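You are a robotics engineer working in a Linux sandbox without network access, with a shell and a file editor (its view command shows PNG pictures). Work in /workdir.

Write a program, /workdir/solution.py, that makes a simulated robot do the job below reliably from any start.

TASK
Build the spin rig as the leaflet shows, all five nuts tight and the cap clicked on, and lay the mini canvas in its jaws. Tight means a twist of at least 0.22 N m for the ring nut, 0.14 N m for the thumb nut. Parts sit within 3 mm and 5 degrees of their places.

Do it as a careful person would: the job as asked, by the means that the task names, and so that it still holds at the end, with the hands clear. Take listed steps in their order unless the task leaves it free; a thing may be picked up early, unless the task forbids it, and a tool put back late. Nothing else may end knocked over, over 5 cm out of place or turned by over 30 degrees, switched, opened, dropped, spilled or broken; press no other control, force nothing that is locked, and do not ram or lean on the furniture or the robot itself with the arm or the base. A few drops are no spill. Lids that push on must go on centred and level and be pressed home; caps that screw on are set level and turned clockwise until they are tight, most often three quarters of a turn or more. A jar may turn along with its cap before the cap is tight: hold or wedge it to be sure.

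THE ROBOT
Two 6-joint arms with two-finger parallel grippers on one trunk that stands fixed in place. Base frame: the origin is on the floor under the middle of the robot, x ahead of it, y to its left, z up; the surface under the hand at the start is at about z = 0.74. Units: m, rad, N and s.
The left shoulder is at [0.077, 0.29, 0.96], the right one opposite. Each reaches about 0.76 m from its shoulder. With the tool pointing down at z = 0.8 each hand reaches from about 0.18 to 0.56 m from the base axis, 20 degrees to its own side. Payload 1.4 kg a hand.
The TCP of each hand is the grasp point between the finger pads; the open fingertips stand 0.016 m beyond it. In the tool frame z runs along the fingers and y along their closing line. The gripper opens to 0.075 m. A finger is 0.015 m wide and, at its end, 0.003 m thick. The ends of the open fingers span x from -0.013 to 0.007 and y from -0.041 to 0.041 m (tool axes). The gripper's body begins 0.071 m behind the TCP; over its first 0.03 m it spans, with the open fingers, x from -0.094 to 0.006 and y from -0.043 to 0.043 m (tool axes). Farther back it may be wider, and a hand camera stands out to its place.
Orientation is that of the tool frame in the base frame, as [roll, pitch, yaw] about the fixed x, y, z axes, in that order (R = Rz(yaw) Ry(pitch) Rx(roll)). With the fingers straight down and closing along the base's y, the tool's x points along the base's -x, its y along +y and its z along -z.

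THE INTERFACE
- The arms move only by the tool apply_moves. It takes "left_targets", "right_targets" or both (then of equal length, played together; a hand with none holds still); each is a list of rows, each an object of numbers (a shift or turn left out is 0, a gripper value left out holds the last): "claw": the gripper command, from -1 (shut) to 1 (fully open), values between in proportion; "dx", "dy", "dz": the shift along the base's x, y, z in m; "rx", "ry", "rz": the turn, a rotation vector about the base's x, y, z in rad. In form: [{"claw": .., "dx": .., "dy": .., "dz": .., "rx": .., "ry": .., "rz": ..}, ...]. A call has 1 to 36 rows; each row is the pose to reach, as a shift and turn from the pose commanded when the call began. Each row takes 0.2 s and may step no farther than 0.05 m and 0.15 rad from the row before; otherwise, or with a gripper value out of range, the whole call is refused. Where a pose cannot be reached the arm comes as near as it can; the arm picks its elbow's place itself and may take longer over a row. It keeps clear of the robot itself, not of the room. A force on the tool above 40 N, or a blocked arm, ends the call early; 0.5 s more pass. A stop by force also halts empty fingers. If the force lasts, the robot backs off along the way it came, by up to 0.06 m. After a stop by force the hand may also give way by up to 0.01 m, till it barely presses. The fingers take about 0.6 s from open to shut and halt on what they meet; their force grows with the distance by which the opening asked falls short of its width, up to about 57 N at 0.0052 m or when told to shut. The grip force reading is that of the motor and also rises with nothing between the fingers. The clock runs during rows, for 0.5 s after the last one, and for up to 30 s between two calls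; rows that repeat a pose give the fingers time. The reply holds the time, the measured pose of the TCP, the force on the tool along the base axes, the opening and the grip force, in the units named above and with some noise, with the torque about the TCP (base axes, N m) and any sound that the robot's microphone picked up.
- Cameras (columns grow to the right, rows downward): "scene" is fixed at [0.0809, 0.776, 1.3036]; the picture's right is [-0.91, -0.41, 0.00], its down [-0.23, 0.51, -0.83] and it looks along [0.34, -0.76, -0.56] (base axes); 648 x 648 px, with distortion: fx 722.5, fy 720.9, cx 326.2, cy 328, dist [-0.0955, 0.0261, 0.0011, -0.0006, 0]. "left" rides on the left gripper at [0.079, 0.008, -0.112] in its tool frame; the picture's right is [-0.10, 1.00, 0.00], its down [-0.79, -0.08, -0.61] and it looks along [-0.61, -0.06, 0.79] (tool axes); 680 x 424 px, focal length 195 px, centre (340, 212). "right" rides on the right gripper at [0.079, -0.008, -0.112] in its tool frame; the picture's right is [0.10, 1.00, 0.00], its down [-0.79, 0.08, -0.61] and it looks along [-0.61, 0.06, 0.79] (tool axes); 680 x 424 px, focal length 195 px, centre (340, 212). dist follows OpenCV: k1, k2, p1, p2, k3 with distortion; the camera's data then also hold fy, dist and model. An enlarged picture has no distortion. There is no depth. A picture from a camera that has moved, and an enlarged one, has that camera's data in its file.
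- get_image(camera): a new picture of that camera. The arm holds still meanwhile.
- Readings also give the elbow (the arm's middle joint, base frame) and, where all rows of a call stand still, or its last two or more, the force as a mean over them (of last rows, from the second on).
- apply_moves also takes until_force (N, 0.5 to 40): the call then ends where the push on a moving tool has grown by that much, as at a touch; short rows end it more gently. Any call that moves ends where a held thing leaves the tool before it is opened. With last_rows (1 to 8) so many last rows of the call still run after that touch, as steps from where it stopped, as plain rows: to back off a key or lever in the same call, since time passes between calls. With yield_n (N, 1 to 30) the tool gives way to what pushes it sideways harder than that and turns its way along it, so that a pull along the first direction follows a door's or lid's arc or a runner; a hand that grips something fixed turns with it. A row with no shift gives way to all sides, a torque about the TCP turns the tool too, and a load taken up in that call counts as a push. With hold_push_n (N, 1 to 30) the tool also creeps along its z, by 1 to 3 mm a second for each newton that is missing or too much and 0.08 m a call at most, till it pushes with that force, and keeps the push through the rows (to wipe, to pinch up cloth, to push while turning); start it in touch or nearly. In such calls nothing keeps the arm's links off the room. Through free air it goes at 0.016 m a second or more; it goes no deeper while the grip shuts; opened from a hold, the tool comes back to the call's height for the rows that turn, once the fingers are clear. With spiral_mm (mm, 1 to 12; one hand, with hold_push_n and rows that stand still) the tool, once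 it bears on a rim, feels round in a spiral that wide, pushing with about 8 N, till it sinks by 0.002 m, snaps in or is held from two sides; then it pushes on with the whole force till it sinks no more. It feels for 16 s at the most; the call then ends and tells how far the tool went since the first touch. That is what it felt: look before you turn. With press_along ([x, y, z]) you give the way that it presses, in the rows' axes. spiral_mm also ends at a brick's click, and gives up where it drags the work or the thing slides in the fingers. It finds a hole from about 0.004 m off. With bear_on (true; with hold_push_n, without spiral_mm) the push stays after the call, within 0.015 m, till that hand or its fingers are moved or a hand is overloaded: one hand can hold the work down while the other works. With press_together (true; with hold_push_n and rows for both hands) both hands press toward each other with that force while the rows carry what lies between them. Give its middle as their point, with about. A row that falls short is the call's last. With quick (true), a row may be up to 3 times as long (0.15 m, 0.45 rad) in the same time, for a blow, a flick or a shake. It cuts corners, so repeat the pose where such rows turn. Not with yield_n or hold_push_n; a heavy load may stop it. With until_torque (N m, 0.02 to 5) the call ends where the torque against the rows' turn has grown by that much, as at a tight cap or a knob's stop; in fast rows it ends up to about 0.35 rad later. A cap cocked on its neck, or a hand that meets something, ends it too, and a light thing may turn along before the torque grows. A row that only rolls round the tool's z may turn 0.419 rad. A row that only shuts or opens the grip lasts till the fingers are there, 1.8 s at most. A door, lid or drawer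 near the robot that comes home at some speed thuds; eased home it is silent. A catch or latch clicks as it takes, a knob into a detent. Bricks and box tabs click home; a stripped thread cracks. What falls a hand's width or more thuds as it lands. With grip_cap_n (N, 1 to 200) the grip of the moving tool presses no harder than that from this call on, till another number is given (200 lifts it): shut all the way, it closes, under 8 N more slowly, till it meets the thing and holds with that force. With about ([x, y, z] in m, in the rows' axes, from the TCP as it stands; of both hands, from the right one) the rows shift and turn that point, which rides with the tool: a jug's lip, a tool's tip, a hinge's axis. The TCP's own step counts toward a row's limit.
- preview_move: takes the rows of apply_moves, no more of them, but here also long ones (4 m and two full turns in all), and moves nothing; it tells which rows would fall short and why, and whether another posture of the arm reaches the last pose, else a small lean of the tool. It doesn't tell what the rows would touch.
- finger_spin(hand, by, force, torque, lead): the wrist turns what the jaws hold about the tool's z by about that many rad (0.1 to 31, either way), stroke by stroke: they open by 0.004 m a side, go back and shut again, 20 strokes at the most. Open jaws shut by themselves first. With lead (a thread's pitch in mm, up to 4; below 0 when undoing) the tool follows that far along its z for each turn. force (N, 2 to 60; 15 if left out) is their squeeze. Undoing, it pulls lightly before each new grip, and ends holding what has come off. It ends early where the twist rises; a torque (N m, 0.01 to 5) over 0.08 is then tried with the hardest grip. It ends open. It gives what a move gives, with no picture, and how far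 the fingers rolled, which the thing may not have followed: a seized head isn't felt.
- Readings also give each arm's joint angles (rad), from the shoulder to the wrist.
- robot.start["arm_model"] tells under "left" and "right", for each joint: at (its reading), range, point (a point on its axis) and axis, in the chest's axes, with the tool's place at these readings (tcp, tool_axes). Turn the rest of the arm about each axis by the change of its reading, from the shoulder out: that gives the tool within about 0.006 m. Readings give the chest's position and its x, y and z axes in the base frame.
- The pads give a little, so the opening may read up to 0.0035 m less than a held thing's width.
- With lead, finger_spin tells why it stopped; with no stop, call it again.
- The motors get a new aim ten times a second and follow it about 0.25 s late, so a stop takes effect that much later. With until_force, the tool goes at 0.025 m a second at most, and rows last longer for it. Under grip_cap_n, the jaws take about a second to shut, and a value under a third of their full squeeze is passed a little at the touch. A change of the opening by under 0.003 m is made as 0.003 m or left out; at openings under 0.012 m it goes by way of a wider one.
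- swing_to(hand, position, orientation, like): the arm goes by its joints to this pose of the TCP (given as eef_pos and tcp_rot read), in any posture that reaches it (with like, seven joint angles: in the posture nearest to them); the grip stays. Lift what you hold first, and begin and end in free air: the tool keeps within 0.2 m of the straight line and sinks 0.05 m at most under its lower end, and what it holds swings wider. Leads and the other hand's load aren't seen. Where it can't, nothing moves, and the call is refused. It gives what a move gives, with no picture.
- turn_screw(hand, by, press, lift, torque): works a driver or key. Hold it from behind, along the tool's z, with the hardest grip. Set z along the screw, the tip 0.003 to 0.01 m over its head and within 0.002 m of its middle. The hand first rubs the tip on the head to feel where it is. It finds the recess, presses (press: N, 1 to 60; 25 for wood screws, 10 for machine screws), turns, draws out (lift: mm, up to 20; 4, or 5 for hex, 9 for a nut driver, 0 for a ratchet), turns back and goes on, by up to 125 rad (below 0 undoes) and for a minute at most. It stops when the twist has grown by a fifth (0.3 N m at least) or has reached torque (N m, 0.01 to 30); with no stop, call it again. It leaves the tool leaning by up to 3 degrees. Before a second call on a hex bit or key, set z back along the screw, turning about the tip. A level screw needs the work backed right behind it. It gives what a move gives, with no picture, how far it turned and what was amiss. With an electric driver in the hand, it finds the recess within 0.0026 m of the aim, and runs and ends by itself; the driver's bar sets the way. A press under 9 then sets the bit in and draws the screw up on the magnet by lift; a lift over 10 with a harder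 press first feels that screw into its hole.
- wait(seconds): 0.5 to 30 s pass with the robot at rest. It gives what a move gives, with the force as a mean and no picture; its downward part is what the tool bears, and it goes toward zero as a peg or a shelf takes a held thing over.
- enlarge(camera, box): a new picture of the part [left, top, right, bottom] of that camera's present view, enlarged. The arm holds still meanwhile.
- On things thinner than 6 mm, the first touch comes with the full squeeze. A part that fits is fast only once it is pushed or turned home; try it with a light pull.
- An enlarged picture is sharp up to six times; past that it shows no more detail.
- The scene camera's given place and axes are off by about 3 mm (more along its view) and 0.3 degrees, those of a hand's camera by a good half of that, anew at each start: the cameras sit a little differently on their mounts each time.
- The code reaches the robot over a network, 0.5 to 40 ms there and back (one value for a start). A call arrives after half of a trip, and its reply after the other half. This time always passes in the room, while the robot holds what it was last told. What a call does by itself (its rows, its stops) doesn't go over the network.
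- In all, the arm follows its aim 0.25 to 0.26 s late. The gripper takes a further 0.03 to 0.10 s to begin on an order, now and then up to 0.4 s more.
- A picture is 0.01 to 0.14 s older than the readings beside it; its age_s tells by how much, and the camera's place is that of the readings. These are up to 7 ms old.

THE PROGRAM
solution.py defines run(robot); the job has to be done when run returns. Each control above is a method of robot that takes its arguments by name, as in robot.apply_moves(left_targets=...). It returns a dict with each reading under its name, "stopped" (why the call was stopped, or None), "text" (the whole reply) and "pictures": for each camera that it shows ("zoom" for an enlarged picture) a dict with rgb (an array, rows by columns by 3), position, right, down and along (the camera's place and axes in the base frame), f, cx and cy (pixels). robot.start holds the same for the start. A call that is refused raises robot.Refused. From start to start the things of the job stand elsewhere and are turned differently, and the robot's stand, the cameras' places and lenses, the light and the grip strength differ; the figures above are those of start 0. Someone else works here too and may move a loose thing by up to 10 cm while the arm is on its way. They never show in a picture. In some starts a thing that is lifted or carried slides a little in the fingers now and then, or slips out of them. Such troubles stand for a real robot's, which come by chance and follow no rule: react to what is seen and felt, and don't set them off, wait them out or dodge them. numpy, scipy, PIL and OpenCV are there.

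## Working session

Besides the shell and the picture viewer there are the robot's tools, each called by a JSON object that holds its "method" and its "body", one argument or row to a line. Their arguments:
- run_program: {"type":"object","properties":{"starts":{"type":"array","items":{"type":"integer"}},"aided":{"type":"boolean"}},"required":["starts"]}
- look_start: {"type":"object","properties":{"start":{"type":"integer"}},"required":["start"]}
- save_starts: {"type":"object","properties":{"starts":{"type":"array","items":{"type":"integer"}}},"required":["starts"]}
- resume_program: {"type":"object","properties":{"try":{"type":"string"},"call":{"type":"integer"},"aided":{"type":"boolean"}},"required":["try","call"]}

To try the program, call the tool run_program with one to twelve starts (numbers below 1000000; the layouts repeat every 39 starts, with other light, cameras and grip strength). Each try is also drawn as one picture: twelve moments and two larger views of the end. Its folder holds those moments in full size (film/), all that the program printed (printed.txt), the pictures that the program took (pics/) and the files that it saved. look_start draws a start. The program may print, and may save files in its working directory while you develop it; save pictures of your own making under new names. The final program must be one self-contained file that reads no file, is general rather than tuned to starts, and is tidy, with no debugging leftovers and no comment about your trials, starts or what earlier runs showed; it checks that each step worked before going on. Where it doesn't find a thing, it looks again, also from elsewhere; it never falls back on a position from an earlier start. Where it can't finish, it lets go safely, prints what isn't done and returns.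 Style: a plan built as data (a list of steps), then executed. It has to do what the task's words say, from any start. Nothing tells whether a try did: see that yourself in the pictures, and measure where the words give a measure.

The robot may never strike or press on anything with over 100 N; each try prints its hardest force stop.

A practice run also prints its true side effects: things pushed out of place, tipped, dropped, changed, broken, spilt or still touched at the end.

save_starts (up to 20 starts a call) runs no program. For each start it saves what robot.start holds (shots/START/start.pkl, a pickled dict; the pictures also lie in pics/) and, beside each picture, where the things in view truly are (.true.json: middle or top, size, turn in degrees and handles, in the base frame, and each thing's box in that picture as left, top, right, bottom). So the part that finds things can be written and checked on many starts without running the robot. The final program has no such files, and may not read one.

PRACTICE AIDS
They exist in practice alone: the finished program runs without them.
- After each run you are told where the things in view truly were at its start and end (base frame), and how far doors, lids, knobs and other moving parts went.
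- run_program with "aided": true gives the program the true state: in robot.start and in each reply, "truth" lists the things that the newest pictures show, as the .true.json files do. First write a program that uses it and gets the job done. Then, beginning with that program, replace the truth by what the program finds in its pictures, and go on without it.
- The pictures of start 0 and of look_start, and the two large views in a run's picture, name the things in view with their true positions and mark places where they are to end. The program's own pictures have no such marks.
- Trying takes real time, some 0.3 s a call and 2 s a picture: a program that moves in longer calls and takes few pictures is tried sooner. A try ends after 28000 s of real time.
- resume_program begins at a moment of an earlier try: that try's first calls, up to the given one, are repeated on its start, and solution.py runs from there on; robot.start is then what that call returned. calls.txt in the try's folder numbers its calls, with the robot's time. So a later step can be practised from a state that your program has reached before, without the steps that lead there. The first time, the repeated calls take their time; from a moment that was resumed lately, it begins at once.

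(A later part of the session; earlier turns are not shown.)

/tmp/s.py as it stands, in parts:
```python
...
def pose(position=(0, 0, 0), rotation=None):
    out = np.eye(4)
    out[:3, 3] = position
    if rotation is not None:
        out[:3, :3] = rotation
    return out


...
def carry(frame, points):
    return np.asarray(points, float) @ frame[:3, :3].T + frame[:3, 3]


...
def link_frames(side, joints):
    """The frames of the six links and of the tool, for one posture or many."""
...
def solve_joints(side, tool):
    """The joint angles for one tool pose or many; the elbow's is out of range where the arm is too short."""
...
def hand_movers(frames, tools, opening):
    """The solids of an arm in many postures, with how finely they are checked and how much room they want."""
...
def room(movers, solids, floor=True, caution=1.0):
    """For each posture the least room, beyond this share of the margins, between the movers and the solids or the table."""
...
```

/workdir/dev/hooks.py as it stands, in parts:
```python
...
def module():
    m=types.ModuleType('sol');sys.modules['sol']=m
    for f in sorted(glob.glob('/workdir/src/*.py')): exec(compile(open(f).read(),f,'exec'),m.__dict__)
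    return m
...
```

```bash
cd /workdir; cat src/p_fetch.py src/p_room.py
```

```text
# ---------------------------------------------------------------- getting a part into the right hand

STAGING_COST, DIP_COST = 1.5, 7.0
ROTOR_DISC = Shape().drum(130, 52, 106)
Seat = namedtuple('Seat', 'carrier frames')
Seat.__doc__ = 'A place on the rig: the kind of part that carries it, and the poses that fill it, in the axes of that part.'
Errand = namedtuple('Errand', 'cost thing choice onward angle spots', defaults=[None, None, None, 0.0, None])
Errand.__doc__ = 'How to take a thing after turning the rotor by angle; spots are places to set it down on first, and their costs.'
NO_WAY = Errand(np.inf)


def open_seats(world, step):
    taken = [thing.frame()[:3, 3] for thing in world.all(step.kind) if thing.fitted]
    return [seat for seat in step.seats
            if all(length(carry(world.one(seat.carrier).frame(), seat.frames[0, :3, 3]) - place) > 0.009 for place in taken)]


def rate_seats(world, arm, thing, step, grasps):
    """For each grasp, open seat and pose on it, the cost of fitting the thing so."""
    goals = np.array([world.one(seat.carrier).frame() @ seat.frames for seat in open_seats(world, step)])
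    return rate_places(world, arm, thing, grasps, raised(goals, step.rest), step.catches[0] + ABOVE_ENTRY)


def rate_fitting(world, thing, step, angle):
    """For each arm and grasp, the least cost of fitting the thing with the rotor turned so."""
    with world.one(HUB).turned(angle):
        costs = {arm: rate_seats(world, arm, thing, step, GRASPS[thing.kind]).min(axis=(1, 2)) for arm in world.arms}
    if thing.kind is CANVAS:
        return {arm: np.tile((cost.reshape(len(DIPS), -1) + DIP_COST * DIPS[:, None]).min(axis=0), len(DIPS)) for arm, cost in costs.items()}
    return costs


def errand_for(world, thing, onward, angle=0.0, spots=None):
    with world.one(HUB).turned(angle):
        choice = best_pick(world, thing, onward, world.arms)
    return Errand(choice.cost + turning_cost(angle), thing, choice, onward, angle, spots) if choice else NO_WAY


def cheapest(errands, enough):
    """The first of the errands that costs no more than enough, else the cheapest."""
    best = NO_WAY
    for errand in errands:
        best = errand if errand.cost < best.cost else best
        if best.cost <= enough:
            break
    return best


def free_spots(world, thing, count):
    """Poses on the table with room round them, as near as may be to where both arms work well. The canvas goes back on its block."""
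    if thing.kind is CANVAS:
        return np.array([[world.one(RISER).frame() @ upright(0, 0, 0, yaw) @ CANVAS.usual[0] for yaw in np.arange(24) * NOTCH]])
    spots = np.array([(x, y, TABLE_Z + 0.004) for x in np.arange(0.23, 0.5, 0.015) for y in np.arange(-0.48, 0.49, 0.015)])
    radius = 0.04 if thing.kind.large else thing.shape.ball[1]
    clear = np.linalg.norm(spots[:, :2] - world.one(BASE).frame()[:2, 3], axis=1) - 0.13
    for other in world.things:
        if other.known and other is not thing and not other.fitted:
            level = spots + (other.frame()[2, 3] - TABLE_Z) * UP
            clear = np.minimum(clear, other.shape.distance(carry(inverse(other.frame()), level)))
    reaches = np.linalg.norm(spots[:, None, :2] - np.array(list(SHOULDERS.values()))[:, :2], axis=2)
    costs = reaches.max(axis=1) - 3 * np.minimum(clear - radius, 0.04) + 0.5 * np.abs(spots[:, 0] - 0.33)
    costs[clear < radius + 0.015] = np.inf
    chosen = []
    while len(chosen) < count and (costs.min() < np.inf or not chosen):
        chosen.append(spots[costs.argmin()])
        costs[np.linalg.norm(spots - chosen[-1], axis=1) < 0.07] = np.inf
    return np.array([[upright(x, y, TABLE_Z, yaw) for yaw in np.arange(12) * 2 * NOTCH] for x, y, _ in chosen])


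def stagings(world, thing, onward, turns):
    """Errands that take a thing to a place from which it can go on, whichever way the rotor stands."""
    grasps, spots = GRASPS[thing.kind], free_spots(world, thing, 8)
    with world.sparing(ROTOR_DISC, world.one(BASE).frame()):
        holding = {arm: rate_places(world, arm, thing, grasps, spots, STANDOFF) for arm in world.arms}
    own = np.array([grasp.cost for grasp in grasps])
    after = np.min([(holding[arm] + (onward[arm] + own)[:, None, None]).min(axis=0) for arm in world.arms], axis=0)
    if len(spins(thing.kind)) > 4:
        after[:] = after.min(axis=1, keepdims=True)
    totals = {arm: (holding[arm] + after).min(axis=(1, 2)) + STAGING_COST for arm in world.arms}
    return (errand_for(world, thing, totals, angle, (spots, after)) for angle in turns)


def leanings(kind, grasp):
    """How a grasp stands to the table when its thing does so upright, or leaning; it costs much where it may then topple."""
    skin, axis = kind.shape.skin(0.004), unit(grasp.tool[:3, 1] * (1, 1, 0))
    half = (skin @ np.cross(axis, UP)).max()
    safe = min(0.6 * np.arctan2(half, kind.shape.ball[0][2]), np.arcsin(min(0.012 / half, 1)))
    shares = (0, 0.5, -0.5, 1, -1) + (1.5, -1.5, 2.5, -2.5, 4, -4) * (kind in RIGHTING_GRASPS)
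    for share, flip in itertools.product(shares, (0, np.pi) if kind in REVERSIBLE else (0,)):
        rotation = turn((flip + share * safe) * axis)
        yield grasp._replace(tool=pose(-(skin @ rotation[2]).min() * UP, rotation) @ grasp.tool, cost=3 * abs(share))


def best_landing(world, arm, spots, extra):
    """The best pose in which to set the held thing down on one of the spots, which cost this much extra, and how high to let go."""
    thing, least, landing = arm.held, np.inf, None
    for grasp in [as_held(arm)] if thing.kind is CANVAS else leanings(thing.kind, as_held(arm)):
        if grasp.cost + np.min(extra) < least:
            costs = rate_places(world, arm, thing, [grasp], spots, STANDOFF)[0] + extra + grasp.cost
            if costs.min() < least:
                least, landing = costs.min(), (spots.reshape(-1, 4, 4)[costs.argmin()] @ grasp.tool @ thing.local, grasp.hover)
    if landing is None:
        raise NoRoom('there is no place to set the %s down' % thing.kind.name)
    LOG('set down', landing[0][:3, 3] * 1000, least, angle_between(landing[0][:3, 2], UP) / DEG)
    return landing


def set_down(world, arm, spots, extra=0.0):
    """Sets the held thing down in the best of these poses."""
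    thing, (goal, hover) = arm.held, best_landing(world, arm, spots, extra)

    def tool(height):
        return raised(goal, height) @ inverse(thing.local)
    go_before(world, arm, tool(0.04))
    watch_held(world, arm)
    if length(gap(tool(0.04), arm.frame())[3:]) > 12 * DEG:
        raise Trouble('the %s has turned in the fingers' % thing.kind.name)
    glide(arm, tool(hover + 0.008), 0.008)
    glide(arm, tool(hover - 0.003), 0.003, free=False)
    place = upright(*thing.middle()[:2], spots[0, 0, 2, 3], yaw_of(thing.frame()))
    let_go(arm)
    thing.found(place)
    inspect(world, arm, thing)


def carry_out(world, errand):
    return pick(world, errand.thing, errand.choice, errand.onward).arm


def loose_things(world, kind):
    """The things of a kind that lie about, as far as they are known."""
    loose = [thing for thing in world.all(kind) if not thing.fitted]
    if not any(thing.known for thing in loose):
        survey(world, loose[:1])
    if not any(thing.known for thing in loose):
        raise Trouble('no %s was found' % kind.name)
    return [thing for thing in loose if thing.known]


def anyhow(world, thing):
    """What each grasp of a thing costs afterwards, when any will do."""
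    return {arm: np.zeros(len(grasps_of(thing))) for arm in world.arms}


def best_errand(world, step):
    """The best way to fetch a part for the step: straight, after a turn of the rotor, or by way of another place."""
    loose = loose_things(world, step.kind)
    things = [thing for thing in loose if not thing.has_fallen()]
    turns = free_turns(world) if world.one(HUB).fitted else [0.0]
    turns = [angle for angle in turns if abs(angle) < 3.5 * NOTCH or round(angle / NOTCH) % 2 == 0]
    if not things:
        spots = [free_spots(world, loose[0], 8)]
        return cheapest((errand_for(world, loose[0], anyhow(world, loose[0]), angle, spots) for angle in turns), BEARABLE_COST)
    fitting = lru_cache(None)(lambda angle: rate_fitting(world, things[0], step, angle))
    best = cheapest((cheapest([errand_for(world, thing, fitting(angle), angle) for thing in things], 0) for angle in turns), FAIR_COST)
    LOG('direct', best.cost, best.angle / DEG)
    if best.cost > BEARABLE_COST and step.kind is not CANVAS:
        onward = {arm: np.min([fitting(angle)[arm] + turning_cost(angle) for angle in turns], axis=0) for arm in world.arms}
        staged = (errand for thing in things for errand in stagings(world, thing, onward, turns[:7]))
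        best = cheapest(itertools.chain([best], staged), BEARABLE_COST)
        LOG('staged', best.cost, best.angle / DEG)
    return best


def fetch(world, step):
    """Takes a part for the step with a hand that can fit it, and tells that arm. Parts that stay out of reach are looked for anew."""
    for arm in world.arms:
        if arm.held:
            watch_held(world, arm)
            return arm
    for _ in range(6):
        errand = best_errand(world, step)
        if errand is NO_WAY:
            break
        if errand.angle:
            turn_rotor(world, errand.angle)
        elif errand.spots:
            set_down(world, carry_out(world, errand), *errand.spots)
        else:
            return carry_out(world, errand)
    if world.arms[0].caution < 0.3:
        for thing in loose_things(world, step.kind):
            thing.lose()
    raise NoRoom('the %s cannot be brought to its seat' % step.kind.name)


def best_mating(world, arm, step):
    """Chooses the seat for the held part."""
    seats, costs = open_seats(world, step), rate_seats(world, arm, arm.held, step, [as_held(arm)])[0]
    LOG('place cost', costs.min())
    if costs.min() == np.inf:
        raise NoRoom('the %s cannot be fitted as it is held' % step.kind.name)
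    seat, way = np.unravel_index(costs.argmin(), costs.shape)
    return Mating(world, arm, world.one(seats[seat].carrier), seats[seat].frames[way], step.catches)


def best_laying(world, arm, step):
    """Chooses how the held canvas comes down: as level as the arm can hold it, else with its far side first."""
    hub, grasp, options = world.one(HUB), as_held(arm), []
    ahead = unit(grasp.tool[:3, 2] * (1, 1, 0))
    for seat, dip in itertools.product(step.seats[0].frames, np.arange(0, 19, 2) * DEG):
        tilted = seat @ pose(0.075 * np.abs(ahead).max() * np.sin(dip) * UP, turn(dip * np.cross(UP, ahead)))
        cost = rate_places(world, arm, arm.held, [grasp], (hub.frame() @ tilted)[None], step.catches[0] + ABOVE_ENTRY)[0, 0]
        options.append((cost + 0.6 * DIP_COST * dip, seat, tilted))
    cost, seat, tilted = min(options, key=lambda option: option[0])
    LOG('lay cost', cost, angle_between(UP, tilted[:3, 2]) / DEG)
    if cost == np.inf:
        raise NoRoom('the canvas cannot be laid as it is held')
    return Mating(world, arm, hub, tilted, step.catches), seat
# ---------------------------------------------------------------- making room for the rig

COLUMN = Shape().drum(80, 0, 10).drum(29, 10, 60).drum(11, 60, 92)
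ROTOR_CROSS = Shape().block(-130, 130, -17, 17, 52, 106).block(-17, 17, -130, 130, 52, 106)
COLLAR_GRASPS = pinches(36, 14, 0, range(0, 360, 15), 55)
CLEAR_OF_PLATFORM, MOST_SLIDE = 0.315, 0.036


def move_aside(world, shape, frames):
    """Moves those small parts aside that this shape, in most of these poses, would put out of the hands' reach."""
    for thing in world.things:
        if thing.known and not thing.fitted and thing.kind in GRASPS and not thing.kind.large and not thing.has_fallen():
            onward, later = anyhow(world, thing), []
            for frame in frames:
                with world.sparing(shape, frame):
                    later.append(errand_for(world, thing, onward).cost)
            if np.median(later) > max(BEARABLE_COST, errand_for(world, thing, onward).cost + 1):
                errand = cheapest(stagings(world, thing, onward, [0.0]), 0)
                LOG('make room', thing.kind.name, later, errand.cost)
                if errand.cost < min(later) + STAGING_COST:
                    set_down(world, carry_out(world, errand), *errand.spots)


def best_slide(world):
    """The shift that takes the base so far from the robot that the bars can turn past its platform."""
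    base = world.one(BASE)
    lack = CLEAR_OF_PLATFORM - base.frame()[0, 3]
    if lack <= 0 or world.base_slid:
        return np.zeros(3)
    shifts = np.array([(x, y, 0) for x in np.arange(0, 0.04, 0.005) for y in np.arange(-0.03, 0.031, 0.005) if np.hypot(x, y) < MOST_SLIDE])
    solids = [(thing.shape, thing.frame(), 0.0) for thing in world.things if thing.known and thing is not base]
    free = room([Mover(base.shape, np.array([shifted(base.frame(), shift) for shift in shifts]), 0.008, 0.0)], solids, False)
    return shifts[np.argmax(np.minimum(shifts[:, 0], lack + 0.008) + 2 * np.minimum(free, 0.012) + 0.1 * free - 0.05 * np.abs(shifts[:, 1]))]


def slide_base(world, shift):
    """Takes the base by its collar and slides it."""
    base, choices = world.one(BASE), []
    for arm in world.arms:
        costs = (rate_grasps(arm, base.frame()[None], COLLAR_GRASPS, obstacles(world, arm), STANDOFF)
                 + rate_grasps(arm, shifted(base.frame(), shift)[None], COLLAR_GRASPS, obstacles(world, arm, [base]), STANDOFF))
        choices += [Choice(cost + grasp.cost, arm, grasp) for cost, grasp in zip(costs[:, 0], COLLAR_GRASPS)]
    cost, arm, grasp, _ = min(choices, key=lambda choice: choice.cost)
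    LOG('slide base', shift * 1000, arm.side, cost)
    if cost < np.inf:
        go_before(world, arm, backed(base.frame() @ grasp.tool, STANDOFF))
        grip(world, arm, base, grasp)
        before, world.base_slid, aim, slid = arm.frame(), True, np.zeros(3), np.zeros(3)
        for _ in range(2):
            aim += shift - slid
            glide(arm, shifted(before, aim + 0.004 * UP), 0.004, free=False)
            slid = gap(arm.frame(), before)[:3] * (1, 1, 0)
            LOG('  slid', gap(arm.frame(), before) * ([1000] * 3 + [57.3] * 3), arm.force)
        glide(arm, shifted(before, 0.95 * slid), 0.004, free=False)
        base.local = shifted(base.local, 0.95 * slid)
        base.doubt(doubts(4, 0, 0, 0))
        let_go(arm)
        inspect(world, arm, base)
        LOG('  base at', base.frame()[:3, 3] * 1000)


def make_room_for_column(world, step):
    move_aside(world, COLUMN, [shifted(world.one(BASE).frame(), best_slide(world))])
    if best_slide(world).any():
        slide_base(world, best_slide(world))


def make_room_for_rotor(world, step):
    move_aside(world, ROTOR_CROSS, [world.one(HUB).frame() @ upright(0, 0, -HUB_SEAT * MM, yaw * DEG) for yaw in (0, 30, 60)])
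```

```bash
cd /workdir; grep -v '  see' runs/058_start2/log.txt | cut -c1-220 | head -70; cat runs/058_start2/printed.txt | tail -5; ls runs/058_start2
```

```text
[0 0s c1] STEP 0 take stock
[30 56s c41] STEP 1 click on (cap)
[30 56s c42] direct 1.81185453859512 0.0
[30 56s c42] approach cap left cost 1.81 2
[34 96s c43] NEAR base True [-88.5  25. ] [1.  0.7]
[39 101s c43]   servo [-0.9 -4.   7.4] tilt 1.2
[41 102s c43]   servo [-1.4 -2.   1.9] tilt 0.6
[43 104s c43]   servo [ 4.4 -4.  -0.5] tilt 1.2
[45 105s c43]   servo [-5.4  3.9 -2.9] tilt 1.4
[47 107s c43]   servo [-4.2  1.9 -0.6] tilt 1.0
[49 108s c43]   servo [-0.4 -2.4 -1.8] tilt 0.6
[51 109s c43]   servo [-0.5 -0.7 -2.5] tilt 0.2
[52 110s c43]   shut 16.8 of 18.0
[54 112s c43]   in hand [-1.6 -0.   2.2 -0.5 -0.6 -0.1]
[54 112s c43] place cost 0.243662680621828
[59 125s c44]    miss [ 1.2  0.5 21.6  0.1 -0.2 -0.3]
[59 125s c44]     bias cap [ 1.2  0.5 67.6] tilt 0 gauge -0.000
[61 127s c44]    miss [ 0.5  0.4  8.4  0.3 -0.4  0.1]
[61 127s c44]     bias cap [ 0.4  0.4 54.4] tilt 0 gauge 0.000
[61 127s c44]   servo [-0.5 -0.4  0.6] tilt 0.5
[63 130s c44]    felt [-4.5  3.7  5.4 -0.1 -0.   0.1]
[64 132s c44]    sank 1.4 [-3.2  1.7  5.1  0.1  0.6 -0.1]
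[65 132s c44]    miss [-4.1  2.3  5.   0.3  0.7 -0.1]
[65 132s c44]     bias cap [-4.   2.3 51. ] tilt 0 gauge 0.000
[66 136s c44]    swept [ 0.7  1.3  3.7  0.2 -0.5 -0.2]
[67 137s c44]    sank 1.4 [ 0.4 -0.2  1.5  0.2 -0.   0.2]
[68 137s c44]    miss [ 0.9 -0.2  1.4  0.3 -0.3  0.2]
[68 137s c44]     bias cap [ 0.9 -0.2 47.4] tilt 0 gauge 0.000
[69 139s c44]    sank -0.5 [ 0.8 -0.1  0.4 -0.3 -0.1  0.3]
[70 139s c44]    miss [ 0.8 -0.2  0.4 -0.2 -0.3  0.3]
[70 139s c44]     bias cap [ 0.8 -0.2 46.4] tilt 0 gauge 0.000
[71 140s c44]    pressed 4 [ 1.6  0.8 -0.4  0.1 -0.5  0.3] [-0.2 -0.5  6.4] 
[72 141s c44]    pressed 8 [ 2.2  1.4 -1.5  0.3 -0.6  0.3] [ 4.1  0.6 11.6] 
[73 142s c44]    pressed 12 [ 2.4  1.4 -2.6  0.3 -0.6  0.3] [ 1.3  0.8 14.3] 
[74 143s c44]   ! apply_moves {} heard: snap
[74 143s c44]    pressed 16 [ 2.6  1.7 -4.1  0.4 -0.7  0.2] [ 1.  -0.2 17.4] snap
[77 147s c44] STEP 2 stand back
[79 152s c44] COST {'enlarge': array([16. ,  8.2,  0. ]), 'swing_to': array([2. , 1.8, 1.6]), 'apply_moves': array([ 47. , 185.6, 150.3]), 'get_image': array([14.,  8.,  0.])}
[79 152s c44] END
The spin rig is built and the canvas lies in its jaws.
calls.txt
film
film.png
lags.txt
log.txt
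ov
pics
printed.txt
replies.pkl
solution.py
src
start.pkl
state_0.pkl
state_30.pkl
state_77.pkl
```

```bash
cd /workdir; grep -v '  see' runs/057_start40/log.txt | cut -c1-420 | head -40; tail -8 runs/057_start40/calls.txt
```

```text
[0 0s c1] STEP 0 take stock
[24 39s c30] STEP 1 act
[24 39s c31] direct 1.0323539929307435 0.0
[24 39s c31] approach bush right cost 1.03 5
[32 79s c31]   servo [1.  2.6 1. ] tilt 0.5
[34 80s c31]   servo [-0.1  0.6 -0.7] tilt 0.3
[36 82s c31]   servo [ 0.  -0.3 -0.7] tilt 0.4
[37 83s c31]   shut 13.0 of 14.0
[39 85s c31]   in hand [ 1.2 -0.  -0.2 -0.1 -0.1  0. ]
[41 91s c31]   ! apply_moves {} right hand out of reach, approached as far as the arm can: row 19 (row 19: the arm would meet the robot's body; short by 0.021 m and 0.035 rad)
[41 91s c31] TROUBLE EXC Trouble('the right arm was stopped on its way') @ act:11 go_before:114 travel:126 checked:118
[41 91s c31] set down [455. -60. 740.] 0.11780075780051488 6.860997035474525e-15
[41 91s c31] TROUBLE EXC Refused('it found no way there; nothing moved') @ free_hands:111 set_down:114 go_before:114 travel:126 follow2:61 follow:174 anchor:149 call:141 g:22 call:68 _answer:54
[41 91s c32] set down [455. -60. 740.] 0.11780075780051488 6.860997035474525e-15
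[41 91s c32] TROUBLE EXC Refused('it found no way there; nothing moved') @ free_hands:111 set_down:114 go_before:114 travel:126 follow2:61 follow:174 anchor:149 call:141 g:22 call:68 _answer:54
[41 91s c32] set down [455. -60. 740.] 0.11780075780051488 6.860997035474525e-15
[41 91s c32] TROUBLE EXC Refused('it found no way there; nothing moved') @ free_hands:111 set_down:114 go_before:114 travel:126 follow2:61 follow:174 anchor:149 call:141 g:22 call:68 _answer:54
[41 91s c32] set down [455. -60. 740.] 0.11780075780051488 6.860997035474525e-15
[41 91s c32] TROUBLE EXC Refused('it found no way there; nothing moved') @ free_hands:111 set_down:114 go_before:114 travel:126 follow2:61 follow:174 anchor:149 call:141 g:22 call:68 _answer:54
[41 91s c32] set down [455. -60. 740.] 0.11780075780051488 6.860997035474525e-15
[41 91s c32] TROUBLE EXC Refused('it found no way there; nothing moved') @ free_hands:111 set_down:114 go_before:114 travel:126 follow2:61 follow:174 anchor:149 call:141 g:22 call:68 _answer:54
[41 91s c32] set down [455. -60. 740.] 0.11780075780051488 6.860997035474525e-15
[41 91s c32] TROUBLE EXC Refused('it found no way there; nothing moved') @ free_hands:111 set_down:114 go_before:114 travel:126 follow2:61 follow:174 anchor:149 call:141 g:22 call:68 _answer:54
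[41 91s c32] set down [455. -60. 740.] 0.11780075780051488 6.860997035474525e-15
[41 91s c32] TROUBLE EXC Refused('it found no way there; nothing moved') @ free_hands:111 set_down:114 go_before:114 travel:126 follow2:61 follow:174 anchor:149 call:141 g:22 call:68 _answer:54
[41 91s c32] FAILED act
[41 91s c32] STEP 2 stand back
[41 91s c32] set down [455. -60. 740.] 0.11780075780051488 6.860997035474525e-15
[41 91s c32] TROUBLE EXC Refused('it found no way there; nothing moved') @ stand_back:54 free_hands:111 set_down:114 go_before:114 travel:126 follow2:61 follow:174 anchor:149 call:141 g:22 call:68 _answer:54
[41 91s c32] set down [455. -60. 740.] 0.11780075780051488 6.860997035474525e-15
[41 91s c32] TROUBLE EXC Refused('it found no way there; nothing moved') @ free_hands:111 set_down:114 go_before:114 travel:126 follow2:61 follow:174 anchor:149 call:141 g:22 call:68 _answer:54
[41 91s c32] set down [455. -60. 740.] 0.11780075780051488 6.860997035474525e-15
[41 91s c32] TROUBLE EXC Refused('it found no way there; nothing moved') @ free_hands:111 set_down:114 go_before:114 travel:126 follow2:61 follow:174 anchor:149 call:141 g:22 call:68 _answer:54
[41 91s c33] set down [455. -60. 740.] 0.11780075780051488 6.860997035474525e-15
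[41 91s c33] TROUBLE EXC Refused('it found no way there; nothing moved') @ free_hands:111 set_down:114 go_before:114 travel:126 follow2:61 follow:174 anchor:149 call:141 g:22 call:68 _answer:54
[41 91s c33] set down [455. -60. 740.] 0.11780075780051488 6.860997035474525e-15
[41 91s c33] TROUBLE EXC Refused('it found no way there; nothing moved') @ free_hands:111 set_down:114 go_before:114 travel:126 follow2:61 follow:174 anchor:149 call:141 g:22 call:68 _answer:54
[41 91s c33] set down [455. -60. 740.] 0.11780075780051488 6.860997035474525e-15
[41 91s c33] TROUBLE EXC Refused('it found no way there; nothing moved') @ free_hands:111 set_down:114 go_before:114 travel:126 follow2:61 follow:174 anchor:149 call:141 g:22 call:68 _answer:54
[41 91s c33] set down [455. -60. 740.] 0.11780075780051488 6.860997035474525e-15
34 79.8 s enlarge
35 81.5 s apply_moves
36 81.5 s enlarge
37 82.9 s apply_moves
38 85.2 s apply_moves
39 85.3 s enlarge
40 86.6 s apply_moves
41 91.0 s apply_moves
```

```bash
cd /workdir; grep -v '  see\|servo\|miss\|bias\|sank' runs/057_start43/log.txt | cut -c1-200 | head -60; echo; grep -v '  see\|servo\|miss\|bias\|sank' runs/057_start46/log.txt | cut -c1-220 | head -90
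```

```text
[0 0s c1] STEP 0 take stock
[30 58s c44] STEP 1 act
[30 58s c45] direct 0.8622657644119005 0.0
[30 58s c45] approach ball cage right cost 0.86 2
[41 101s c47]   shut 30.9 of 32.0
[43 104s c47]   in hand [ 1.9  0.1 -0.7 -0.1  1.2  0. ]
[48 110s c47] DROPPED ball cage TRUE base [411 -52 786] y15 t0; cage [381 -72 754] y157 t0
[48 110s c47] STEP 2 slip on (ball cage)
[72 163s c56] direct 1.488360344707056 0.0
[72 163s c56] approach ball cage right cost 1.49 11
[83 184s c56]   shut 30.6 of 32.0
[85 186s c57]   in hand [ 3.5 -0.  -0.2  0.   0.5 -0. ]
[85 186s c57] place cost 0.2167377767204967
[95 198s c57]    swept [ 0.6 -0.1 48.9 -0.1 -0.1  0. ]
[104 210s c58]   kept ball cage [0.39, 0.6, 0.59, 0.6, 0.17, 0.11, 0.15, 0.1, 0.11, 0.19, 0.18, 0.18, 0.14] [0. 0. 0. 0. 0. 0.]
[104 210s c58] SITS ball cage [ 0.  0. -0. -0.  0. -0.]
[104 210s c58] STEP 3 act
[104 210s c58] direct 0.8105485346233051 0.0
[104 210s c58] approach hub right cost 0.81 1
[114 223s c59]   shut 20.1 of 21.2
[116 225s c59]   in hand [ 1.1 -0.1 -0.6  0.  -0.4 -0.2]
[120 233s c59] DROPPED hub TRUE hub [259  88 760] y-25 t0
[120 233s c59] STEP 4 slip on (hub)
[145 291s c86] direct 0.8173092051639026 0.0
[145 291s c86] approach hub right cost 0.82 0
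[157 332s c87]   shut 20.1 of 21.2
[159 334s c87]   in hand [-0.6  0.  -1.  -0.1 -0.8 -0.1]
[159 334s c87] place cost 0.2712187279453337
[175 353s c89] scan -14.0 27.728352
[176 353s c90]   REFIT hub [0.26, 0.86, 0.82, 0.4, 0.4, 0.15, 0.12, 0.1, 0.07, 0.1, 0.1] [-0.3 -1.8 -9.2  0.3  0.1  9.4]
[176 353s c90] SITS hub [  0.   0.  -0.  -0.  -0. -14.]
[176 353s c90] STEP 5 stand back
[178 362s c90] COST {'enlarge': array([33. , 21.4,  0. ]), 'swing_to': array([2. , 2. , 1.7]), 'apply_moves': array([ 99. , 453.8, 360.1]), 'get_image': array([44. , 30.1,  0. ])}
[178 362s c90] END

[0 0s c1] STEP 0 take stock
[28 50s c33] STEP 1 act
[28 50s c34] direct 0.8308189228866534 0.0
[28 50s c34] approach splash sleeve right cost 0.83 2
[39 92s c35]   shut 44.3 of 46.0
[41 94s c35]   in hand [ 0.5  0.1 -0.6 -0.2  0.3 -0. ]
[43 98s c35]   ! apply_moves {} right hand out of reach, approached as far as the arm can: row 11 (row 11: the arm would meet the robot's body; short by 0.005 m and 0.122 rad)
[43 98s c35] TROUBLE EXC Trouble('the right arm was stopped on its way') @ act:11 go_before:114 travel:126 checked:118
[45 101s c35] set down [ 290. -150.  740.] 0.17721700418866765 1.0748954348534253e-14
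[55 114s c36] STEP 2 slip on (splash sleeve)
[55 114s c37] direct 0.707668918791911 0.0
[55 114s c37] approach splash sleeve right cost 0.71 2
[65 124s c37]   shut 44.3 of 46.0
[67 126s c37]   in hand [-0.8 -0.  -1.2  0.1 -0.2  0. ]
[67 126s c37] place cost 0.3594186244347072
[89 152s c38] SITS splash sleeve [-0.3 -0.1  0.1  0.  -0.1 -0. ]
[89 152s c38] STEP 3 act
[89 152s c39] direct 1.1518564388437358 0.0
[89 152s c39] approach cap left cost 1.15 0
[91 164s c39]   ! apply_moves {} left hand out of reach, approached as far as the arm can: row 29 (row 29: the arm would meet the robot's body; short by 0.005 m and 0.017 rad)
[91 164s c39] TROUBLE EXC Trouble('the left arm was stopped on its way') @ act:7 fetch:180 carry_out:127 pick:176 approach:123 go_before:114 travel:126 checked:118
[93 167s c40] direct 0.9920140030603324 0.0
[93 167s c40] approach cap left cost 0.99 0
[96 170s c40]   ! apply_moves {} left hand out of reach, approached as far as the arm can: row 3 (row 3: the arm would meet the robot's body; short by 0.014 m and 0.0 rad)
[96 170s c40] TROUBLE EXC Trouble('the left arm was stopped on its way') @ act:7 fetch:180 carry_out:127 pick:176 approach:123 go_before:114 travel:126 checked:118
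[98 173s c40] direct 0.9992203110637188 0.0
[98 173s c40] approach cap left cost 1.00 0
[101 177s c40]   ! apply_moves {} left hand out of reach, approached as far as the arm can: row 4 (row 4: the arm would meet the robot's body; short by 0.019 m and 0.0 rad)
[101 177s c40] TROUBLE EXC Trouble('the left arm was stopped on its way') @ act:7 fetch:180 carry_out:127 pick:176 approach:123 go_before:114 travel:126 checked:118
[103 180s c41] direct 1.0012135208290753 0.0
[103 180s c41] approach cap left cost 1.00 0
[113 189s c42]   shut 16.7 of 18.0
[115 192s c42]   in hand [ 0.7 -0.1  1.4  0.3 -0.5 -0. ]
[119 196s c42] DROPPED cap TRUE washer [ 215 -188  754] y82 t0
[119 196s c42] STEP 4 click on (cap)
[146 257s c50] direct 1.133151420504685 0.0
[146 257s c50] approach cap right cost 1.13 0
[157 276s c50]   shut 16.7 of 18.0
[159 278s c50]   in hand [ 0.4  0.   0.4  0.1 -0.  -0. ]
[159 278s c50] place cost 0.26324155864226306
[170 289s c51]    felt [-2.9  4.5  5.5  0.1 -0.1  0.2]
[173 295s c51]    swept [-3.4  2.1  2.4  0.1  0.5  0.2]
[178 299s c51]    pressed 4 [-0.2  0.3 -0.3  0.2 -0.1  0.1] [-1.4 -1.2  7.3] 
[179 300s c51]    pressed 8 [-0.3  0.7 -1.   0.2 -0.1  0.1] [ 1.2  1.2 12. ] 
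[180 301s c51]    pressed 12 [-0.4  0.2 -2.   0.1 -0.   0.1] [-2.2 -2.3 14.4] 
[181 302s c51]   ! apply_moves {} heard: snap
[181 302s c51]    pressed 16 [-0.3  0.1 -3.7  0.1 -0.   0. ] [-2.1 -2.9 18.2] snap
[184 306s c51] STEP 5 stand back
[185 312s c51] COST {'enlarge': array([36. , 18.6,  0. ]), 'swing_to': array([10. , 12. ,  8.7]), 'apply_moves': array([107. , 416. , 303.2]), 'get_image': array([32. , 17.9,  0. ])}
[185 312s c51] END
```

```bash
cd /workdir; cat src/m_handle.py src/q_screw.py
```

```text
# ---------------------------------------------------------------- taking and setting down

PIVOTS = np.array([0, 20, -20, 40, -40, 60, -60, 80, -80]) * DEG
SLIDING = np.array([2 * MM, 0.3 * MM, 2.5 * MM, 1.5 * DEG, 9 * DEG, 1.5 * DEG])


def spot_of(thing, margin=0.012):
    return thing.middle(), thing.shape.ball[1] + margin


def neighbours(world, thing):
    """What a thing rests on, and may be fitted together with it."""
    return [world.one(BOARD)] if thing.kind.on_rib(thing.frame()) and world.one(BOARD).known else []


def scan_rotor(world, arm):
    """Tries all turns of the rotor that look different on a picture, and takes the one that meets clearly the most edges."""
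    hub = world.one(HUB)
    parts = [part for part in world.rotor() if part.kind in BARS] or [hub]
    radius = parts[0].shape.ball[1]
    view, back = close_up(arm, hub.middle(), radius + 0.03), inverse(arm.camera.frame())
    view = view.level(int(np.log2(max(view.focal * radius / length(carry(back, hub.middle())) / 60, 1))))
    blockers = [item for item in world.blockers(arm, world.rotor()) if item[0].ball[1] > 0.021]
    angles, merits = np.arange(-90 / len(parts), 90 / len(parts)) * DEG, []
    for angle in angles:
        with hub.turned(angle):
            edges = [visible_edges(Term(view, part.shape, back @ part.frame(), blockers), 2.0) for part in parts]
        merits.append(sum(np.sum(view.edginess(pixels[None], normals) - 0.2) for _, pixels, normals in edges if len(pixels)))
    LOG('scan', angles[np.argmax(merits)] / DEG, np.max(merits) - np.median(merits))
    if np.max(merits) > np.median(merits) + 12:
        hub.local = hub.local @ upright(0, 0, 0, angles[np.argmax(merits)])


def watch_rig(world, arm, spot, also=(), rocking=0.35):
    """Fits the rig, and what else is named, to a close-up of a (point, radius) spot.

    Returns the picture and those of the things named that did not fit well.
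    """
    for effort, (yaw, tilt) in enumerate(((1.5, rocking), (9, 1.5), (3, 1.0))):
        if effort == 2 and world.rotor():
            world.settle_rotor()
            scan_rotor(world, arm)
        world.loosen_rotor(yaw, tilt)
        view = close_up(arm, *spot)
        shown = in_sight(world, arm, view, [thing for thing in world.things if thing.fitted and thing not in also], 6)
        if not shown and not also:
            return view, []
        sighting = world.sight(arm, [view], list(also) + shown)
        telling = [thing for thing in shown if thing.kind in BARS + (JAW,)] or shown
        weights = [sighting.count[thing] * (0.3 if thing.kind is JAW else 1) for thing in telling]
        support = np.average([sighting.support[thing] for thing in telling] + [1], weights=weights + [1])
        if support > (0.6, 0.5, 0.35)[effort]:
            doubtful = world.doubtful(sighting, also)
            world.believe(sighting, but=doubtful)
            return view, doubtful
        LOG('  RIG?', effort, support)
    find_again(world, arm, world.one(BASE))
    raise Trouble('the rig was not where it had been')


def servo(arm, target, observe, point, tolerance):
    """Looks and moves till the tool is on the pose that target gives, as judged at a point in the tool's axes. Tells whether it is."""
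    for allowed in tolerance * np.array([1, 1, 1.3, 1.7, 2.2, 3]):
        observe()
        miss = carry(target(), point) - carry(arm.frame(), point)
        tilt = length(gap(target(), arm.frame())[3:])
        LOG('  servo', miss * 1000, 'tilt %.1f' % (tilt / DEG))
        if length(miss[:2]) < allowed and abs(miss[2]) < 1.3 * allowed and tilt < 1.5 * DEG * allowed / tolerance:
            return True
        if length(miss) > 0.02:
            break
        glide(arm, target(), 0.008)
    return False


def inspect(world, arm, thing):
    """Has a close look at a thing, and finds it again if it is not where it was."""
    if thing.fitted:
        watch_rig(world, arm, (carry(arm.frame(), (0, 0, 0.02)), 0.08))
        return
    view, frames = close_up(arm, *spot_of(thing, 0.02)), [thing.frame()]
    sighting = world.sight(arm, [view], [thing] + neighbours(world, thing))
    if not world.doubtful(sighting, [thing]):
        world.believe(sighting)
        return
    if thing.kind.on_rib(thing.frame()):
        frames += [upright(*thing.middle()[:2], TABLE_Z, yaw) @ thing.kind.usual[yaw > 0] for yaw in range(7)]
    if world.refit(arm, view, thing, frames, thing.kind.doubts_at(thing.frame(), 4)) < SEEN:
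        find_again(world, arm, thing)
        raise Trouble('the %s was not where it had been' % thing.kind.name)


def refit_held(world, arm, view):
    """Finds how the held thing has slid or pivoted in the fingers."""
    pad = arm.frame() @ pose((0, 0, PAD_POINT))
    frames = [pad @ pose(rotation=turn((0, angle, 0))) @ inverse(pad) @ arm.held.frame() for angle in PIVOTS]
    if world.refit(arm, view, arm.held, frames, SLIDING) < 0.8 * SEEN:
        raise Trouble('the %s does not sit well in the fingers' % arm.held.kind.name)


def watch_held(world, arm):
    view = close_up(arm, *spot_of(arm.held))
    sighting = world.sight(arm, [view], [arm.held])
    if world.doubtful(sighting, [arm.held]):
        refit_held(world, arm, view)
    else:
        world.believe(sighting)


def go_before(world, arm, tool):
    """Takes the hand to this pose, with the other arm out of the way, and looks round."""
    if not arm.partner.grasp:
        park(world, arm.partner)
    travel(world, arm, arm.joints_for(tool))
    notice_changes(world, arm)


def approach(world, thing, choice, onward):
    """Takes a hand to before the thing, and tells which grasp is best now that it has been seen from near."""
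    for _ in range(3):
        arm, fallen = choice.arm, thing.has_fallen()
        LOG('approach', thing.kind.name, arm.side, 'cost %.2f' % choice.cost, choice.index)
        go_before(world, arm, backed(thing.frame() @ choice.grasp.tool, STANDOFF))
        inspect(world, arm, thing)
        if thing.has_fallen() != fallen:
            raise Trouble('the %s does not lie as it did' % thing.kind.name)
        choice = best_pick(world, thing, onward, [arm]) or best_pick(world, thing, onward, world.arms)
        if choice is None:
            raise NoRoom('the %s cannot be taken as it lies' % thing.kind.name)
        if choice.arm is arm and length(gap(thing.frame() @ choice.grasp.tool, arm.frame())[3:]) < 0.6:
            break
    return choice


def close_in(world, arm, thing, target, tolerance):
    """Looks and moves till the open fingers stand round a thing."""
    if not servo(arm, target, lambda: inspect(world, arm, thing), (0, 0, PAD_POINT), tolerance):
        raise Trouble('the fingers did not get round the %s' % thing.kind.name)


def reach_round(world, arm, thing, grasp):
    """Brings the open fingers round a thing."""
    def target(distance=0.0):
        return backed(thing.frame() @ grasp.tool, distance)
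    arm.open_to(grasp.width + 2 * FINGER_GAP)
    travel(world, arm, arm.joints_for(target(STANDOFF)))
    glide(arm, target(0.022))
    close_in(world, arm, thing, lambda: target(0.022), 0.0025)
    glide(arm, target(), 0.008)
    close_in(world, arm, thing, target, 0.0014)
    arm.grasp = grasp


def shut_on(arm, thing, force):
    arm.shut(force)
    LOG('  shut %.1f of %.1f' % (arm.opening * 1000, arm.grasp.width * 1000))
    if not -0.0045 < arm.opening - arm.grasp.width < 0.001 + 0.04 * arm.grasp.dip:
        raise Trouble('the %s is not between the fingers as it should be' % thing.kind.name)


def grip(world, arm, thing, grasp):
    reach_round(world, arm, thing, grasp)
    shut_on(arm, thing, grasp.force)


def take_in_hand(arm, thing):
    """Notes that the gripped thing now rides with the hand, squared and centred by the pads."""
    nominal = inverse(dipped(arm.grasp.tool, -arm.grasp.dip))
    step = gap(inverse(arm.frame()) @ thing.frame(), nominal) * (1, 0, 1, 0, 1, 0)
    thing.put(arm, arm.frame() @ nudged(nominal, step), np.array([1 * MM, 0.3 * MM, 0.8 * MM, 2 * DEG, 2 * DEG, 1.5 * DEG]))
    arm.held, thing.fitted, thing.screwed, thing.tight = thing, False, 0.0, False


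def pick(world, thing, choice, onward):
    """Takes a loose thing up, and tells how it was taken."""
    choice = approach(world, thing, choice, onward)
    arm = choice.arm
    grip(world, arm, thing, choice.grasp)
    take_in_hand(arm, thing)
    if thing.kind is CANVAS:
        glide(arm, raised(arm.frame(), 0.03 + 0.19 * choice.grasp.dip), 0.006)
    elif thing.frame()[2, 3] > TABLE_Z + 0.025:
        back_off(world, arm)
    else:
        draw_away(world, arm, STANDOFF)
    watch_held(world, arm)
    LOG('  in hand', gap(thing.local, inverse(arm.grasp.tool)) * ([1000] * 3 + [57.3] * 3))
    return choice


def as_held(arm):
    return arm.grasp._replace(tool=inverse(arm.held.local))
# ---------------------------------------------------------------- tightening nuts

AMPLE_TWIST = 0.13
RUNNING_GRIP = 25
SPIN_GRASPS = {RING_NUT: pinches(36, 3, force=45)[0], THUMB_NUT: pinches(19.6, 4.2, force=55)[0]}
HOLDS = [grasp for sign in (-1, 1) for grasp in pinches(30, 0, sign * 116, (90 + 90 * sign,), 30, pitches=(64, 58, 52, 45, 35))
         + pinches(6, 13, sign * 113, range(0, 360, 20), 30, 1.0, (64, 55, 45))]
SPINNING_HAND = Shape().drum(45, 0, 45).drum(80, 45, 71).drum(112, 71, 160).drum(85, 160, 260)
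Window = namedtuple('Window', 'cost arm grasp angle')
Window.__doc__ = 'A grasp from which a hand can roll clockwise by angle.'


def height_over_seat(nut, step):
    return nut.local[2, 3] - step.seats[0].frames[0, 2, 3]


def best_window(world, arm, nut):
    """The best stroke that an arm can make on a nut."""
    grasp, turns = SPIN_GRASPS[nut.kind], np.array([upright(0, 0, 0, -i * NOTCH) for i in range(24)])
    costs = rate_grasps(arm, nut.frame() @ turns, [grasp], obstacles(world, arm, [nut]), 0.0)[0]
    return min((Window(np.roll(costs, -first)[:count + 1].max() + 24 / count, arm, grasp._replace(tool=turns[first] @ grasp.tool), count * NOTCH)
                for first in range(24) for count in range(3, 15)), key=lambda window: window.cost)


def best_hold(world, arm):
    """The best way for an arm to hold the end of a bar, if it can out of the way of a hand at the middle, and that bar."""
    bars = [world.one(kind) for kind in BARS]
    frames, solids = np.array([bar.frame() for bar in bars]), obstacles(world, arm)
    spinning = [(SPINNING_HAND, world.one(RING_NUT).frame(), 0.006)]
    costs = np.minimum(rate_grasps(arm, frames, HOLDS, solids + spinning, 0.0), rate_grasps(arm, frames, HOLDS, solids, 0.0) + 3)
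    costs += [[grasp.cost] for grasp in HOLDS]
    grasp, bar = np.unravel_index(costs.argmin(), costs.shape)
    return Choice(costs.min(), arm, HOLDS[grasp]), bars[bar]


def ready_to_spin(world, nut):
    """Turns the rotor to where a hand works well on the nut, with the other hand holding a bar if the nut is the middle one."""
    def cost(arm, angle):
        with world.one(HUB).turned(angle):
            holding = best_hold(world, arm.partner)[0].cost if nut.kind is RING_NUT else 0
            return best_window(world, arm, nut).cost + holding + turning_cost(angle)
    turns = [angle for angle in free_turns(world) if nut.kind is not RING_NUT or abs(angle) < 0.8]
    least, angle, side = min((cost(arm, angle), angle, side) for angle in turns for side, arm in enumerate(world.arms))
    LOG('spin', side, least, angle / DEG)
    if least == np.inf:
        raise NoRoom('the %s cannot be turned where it is' % nut.kind.name)
    if angle:
        turn_rotor(world, angle)
    arm = world.arms[side]
    if nut.kind is RING_NUT:
        choice, bar = best_hold(world, arm.partner)
        if choice.cost == np.inf:
            raise NoRoom('the rotor cannot be held')
        go_before(world, choice.arm, backed(bar.frame() @ choice.grasp.tool, STANDOFF))
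        grip(world, choice.arm, bar, choice.grasp)
    window = best_window(world, arm, nut)
    if window.cost == np.inf:
        raise NoRoom('there is no room to turn the %s' % nut.kind.name)
    return window


def run_down(arm, nut, angle, step, **options):
    """Turns a gripped nut clockwise and follows it down, bearing on it till its thread has caught. Tells whether nothing stopped it."""
    return roll(arm, nut.frame(), -angle, np.r_[-step.pitch * angle / (2 * np.pi) * UP, 0, 0, 0], free=False,
                bend=arm.bend_for(-1.0 * (nut.screwed < 4) * UP, nut.middle()), **options)


def wring(arm, nut, angle, step):
    """Turns a gripped nut till it resists, and then on in small steps. Tells whether the wrist felt it to be tight."""
    axis, start = nut.frame(), arm.frame()
    friction = arm.friction.terms[5, 2] * STIFFNESS[5]
    ran = run_down(arm, nut, angle, step, rest=1, until_torque=0.1)
    done, held, twists = 2 - wrap(yaw_of(arm.frame() @ inverse(start)) + 2), inverse(axis) @ arm.frame(), [0, 0]
    LOG('  stroke %.0f of %.0f' % (done / DEG, angle / DEG), 'Tz %.2f %.2f' % (arm.torque[2], friction), 'h %.1f' % (1000 * height_over_seat(nut, step)), 'total %.0f' % ((nut.screwed + done) / DEG))
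    for more in np.arange(2 * DEG, 0 if ran else min(angle - done, 40 * DEG), 2 * DEG):
        checked(arm, arm.follow(arm.joints_for(axis @ upright(0, 0, 0, -more) @ held)[None], rest=1, free=False))
        twists.append(arm.torque[2] - friction)
        if min(twists[-2:]) > step.twist + AMPLE_TWIST:
            break
    LOG('    twist', np.round(twists, 2).tolist()) if not ran else None
    return sorted(twists)[-2] > step.twist + (AMPLE_TWIST if len(twists) < 18 else AMPLE_TWIST / 2)


def stroke(arm, nut, angle, step):
    """Grips a nut, turns it and lets go: briskly while it is well above its seat, else feeling for it to come tight."""
    brisk = nut.screwed + angle < step.thread - 0.9
    shut_on(arm, nut, RUNNING_GRIP if brisk else arm.grasp.force)
    if brisk:
        checked(arm, run_down(arm, nut, angle, step, rest=0, quick=True))
        LOG('  brisk %.0f' % (angle / DEG), 'Tz %.2f' % arm.torque[2], 'h %.1f' % (1000 * height_over_seat(nut, step)), arm.force, 'w %.1f' % (1000 * arm.opening))
    else:
        nut.tight = wring(arm, nut, angle, step)
    arm.open_to(arm.grasp.width + 2 * FINGER_GAP)
    nut.screwed += angle
    nut.local = raised(nut.local, -np.clip(height_over_seat(nut, step), 0, step.pitch * angle / (2 * np.pi)))
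    nut.doubt(doubts(0, 0.25, 0, 0))


def roll_back(world, window, nut):
    """Rolls the open hand back to where its stroke begins, and centres it on the nut."""
    arm, tool = window.arm, window.grasp.tool

    def behind():
        return wrap(yaw_of(nut.frame() @ tool @ inverse(arm.frame())) - 2) + 2

    def centred(angle):
        return nut.frame() @ upright(0, 0, 0, -angle) @ tool
    if length(gap(centred(behind()), arm.frame())[:2]) > 0.004:
        inspect(world, arm, nut)
    axis = pose(carry(arm.frame(), inverse(tool)[:3, 3]), arm.frame()[:3, :3] @ centred(behind())[:3, :3].T @ nut.frame()[:3, :3])
    checked(arm, roll(arm, axis, behind(), gap(nut.frame(), axis), quick=True))
    short = behind()
    close_in(world, arm, nut, lambda: centred(short), 0.0016)
    return window.angle - short


def tighten(world, step, nut):
    """Runs a nut down its thread, stroke by stroke, till it is tight."""
    window = ready_to_spin(world, nut)
    arm, angle, most = window.arm, window.angle, max(nut.screwed, step.thread) + 4 * np.pi
    go_before(world, arm, backed(nut.frame() @ window.grasp.tool, STANDOFF))
    check_seat(world, arm, nut, step.catches[0] - height_over_seat(nut, step))
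    reach_round(world, arm, nut, window.grasp)
    while not nut.tight:
        if angle < 2 * NOTCH or nut.screwed > most:
            raise Trouble('the %s does not come down' % nut.kind.name)
        stroke(arm, nut, angle, step)
        if not nut.tight:
            angle = roll_back(world, window, nut)
    for hand in (arm, arm.partner):
        if hand.grasp:
            let_go(hand)
    world.settle_rotor()
    inspect(world, arm, nut)
    LOG('TIGHT', nut.screwed / 2 / np.pi, 1000 * height_over_seat(nut, step))
    if height_over_seat(nut, step) > 0.002:
        nut.tight = False
        raise Trouble('the %s stuck above its seat' % nut.kind.name)
```

```bash
cd /workdir; cat > /tmp/a.py <<'E'
import sys,pickle;sys.path.insert(0,'dev')
import hooks,numpy as np
m=hooks.module();np.set_printoptions(precision=3)
def load(run):
    f=open('runs/%s/replies.pkl'%run,'rb');o=[]
    try:
        while 1:o.append(pickle.load(f))
    except EOFError:pass
    return o
for run in ('057_start46','057_start40'):
  o=load(run)
  for i,(k,a,r) in enumerate(o):
    if isinstance(r,dict) and 'out of reach' in r['text']:
        side='left' if 'left_targets' in a else 'right'
        print(i,side,[l for l in r['text'].splitlines() if 'reach' in l][0][-100:])
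        for s in('left','right'):
            q=np.array(r[s+'_joint angles'])[[0,1,3,4,5,6]]
            R=m.Rotation.from_euler('xyz',r[s+'_tcp_rot']).as_matrix();j=m.solve_joints(s,m.pose(r[s+'_eef_pos'],R))
            fr=m.link_frames(s,j[None])
            print('  ',s,r[s+'_eef_pos'],j,'rooms',[round(float(m.room([mv],m.TRUNK,False,0)[0]),3) for mv in m.hand_movers(fr,fr[:,6],r[s+'_opening'])], 'cam',m.carry(fr[0,6],(0.079,0,-0.112)),'wrist',fr[0,4,:3,3],'elbow',fr[0,2,:3,3])
E
python /tmp/a.py
```

```text
42 right as the arm can: row 11 (row 11: the arm would meet the robot's body; short by 0.005 m and 0.122 rad)
   left [0.2396, 0.4731, 0.9786] [0.732 0.058 1.768 1.297 0.011 0.243] rooms [0.04, 0.04, 0.04, 0.04, 0.04, 0.04, 0.04, 0.04] cam [0.167 0.436 1.089] wrist [0.275 0.493 1.146] elbow [0.086 0.324 1.224]
   right [0.2946, -0.1539, 0.8013] [ 0.516  0.054  2.613 -0.022 -0.007  0.23 ] rooms [0.04, 0.04, 0.04, -0.01, 0.04, 0.04, 0.04, 0.04] cam [ 0.181 -0.199  0.863] wrist [ 0.264 -0.184  0.968] elbow [ 0.09  -0.283  1.224]
90 left as the arm can: row 29 (row 29: the arm would meet the robot's body; short by 0.005 m and 0.017 rad)
   left [0.2262, -0.1119, 0.8079] [-1.213  0.958  1.103  1.06   0.026  0.365] rooms [0.04, 0.04, 0.012, 0.04, -0.0, 0.009, 0.04, 0.04] cam [ 0.229 -0.03   0.918] wrist [ 0.229 -0.151  0.975] elbow [0.143 0.079 1.112]
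   right [0.2427, -0.471, 0.9816] [-0.71   0.059  1.755  1.305  0.019 -0.172] rooms [0.04, 0.04, 0.04, 0.04, 0.04, 0.04, 0.04, 0.04] cam [ 0.174 -0.427  1.092] wrist [ 0.28  -0.489  1.149] elbow [ 0.087 -0.323  1.224]
95 left far as the arm can: row 3 (row 3: the arm would meet the robot's body; short by 0.014 m and 0.0 rad)
   left [0.2259, -0.1104, 0.8172] [-1.215  0.961  1.063  1.115  0.018  0.364] rooms [0.04, 0.04, 0.021, 0.04, 0.002, 0.018, 0.04, 0.04] cam [ 0.228 -0.03   0.928] wrist [ 0.228 -0.153  0.984] elbow [0.142 0.078 1.111]
   right [0.2426, -0.4722, 0.9812] [-0.709  0.059  1.756  1.3    0.026 -0.17 ] rooms [0.04, 0.04, 0.04, 0.04, 0.04, 0.04, 0.04, 0.04] cam [ 0.175 -0.428  1.091] wrist [ 0.28  -0.489  1.148] elbow [ 0.087 -0.323  1.224]
100 left far as the arm can: row 4 (row 4: the arm would meet the robot's body; short by 0.019 m and 0.0 rad)
   left [0.2257, -0.1105, 0.8207] [-1.217  0.962  1.048  1.133  0.014  0.364] rooms [0.04, 0.04, 0.024, 0.04, 0.003, 0.021, 0.04, 0.04] cam [ 0.228 -0.031  0.932] wrist [ 0.227 -0.154  0.987] elbow [0.142 0.078 1.111]
   right [0.2433, -0.4712, 0.9796] [-0.708  0.06   1.763  1.295  0.021 -0.172] rooms [0.04, 0.04, 0.04, 0.04, 0.04, 0.04, 0.04, 0.04] cam [ 0.175 -0.427  1.09 ] wrist [ 0.28  -0.488  1.147] elbow [ 0.087 -0.323  1.224]
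40 right as the arm can: row 19 (row 19: the arm would meet the robot's body; short by 0.021 m and 0.035 rad)
   left [0.2411, 0.4693, 0.9786] [ 0.71   0.062  1.765  1.305 -0.006  0.213] rooms [0.04, 0.04, 0.04, 0.04, 0.04, 0.04, 0.04, 0.04] cam [0.171 0.43  1.09 ] wrist [0.279 0.489 1.145] elbow [0.088 0.324 1.223]
   right [0.227, 0.0305, 0.8407] [ 1.097  0.138  2.448 -0.205 -0.018 -0.019] rooms [0.04, 0.04, 0.026, -0.013, 0.04, 0.04, 0.016, 0.02] cam [ 0.169 -0.091  0.867] wrist [ 0.191 -0.044  0.991] elbow [ 0.086 -0.25   1.222]
```

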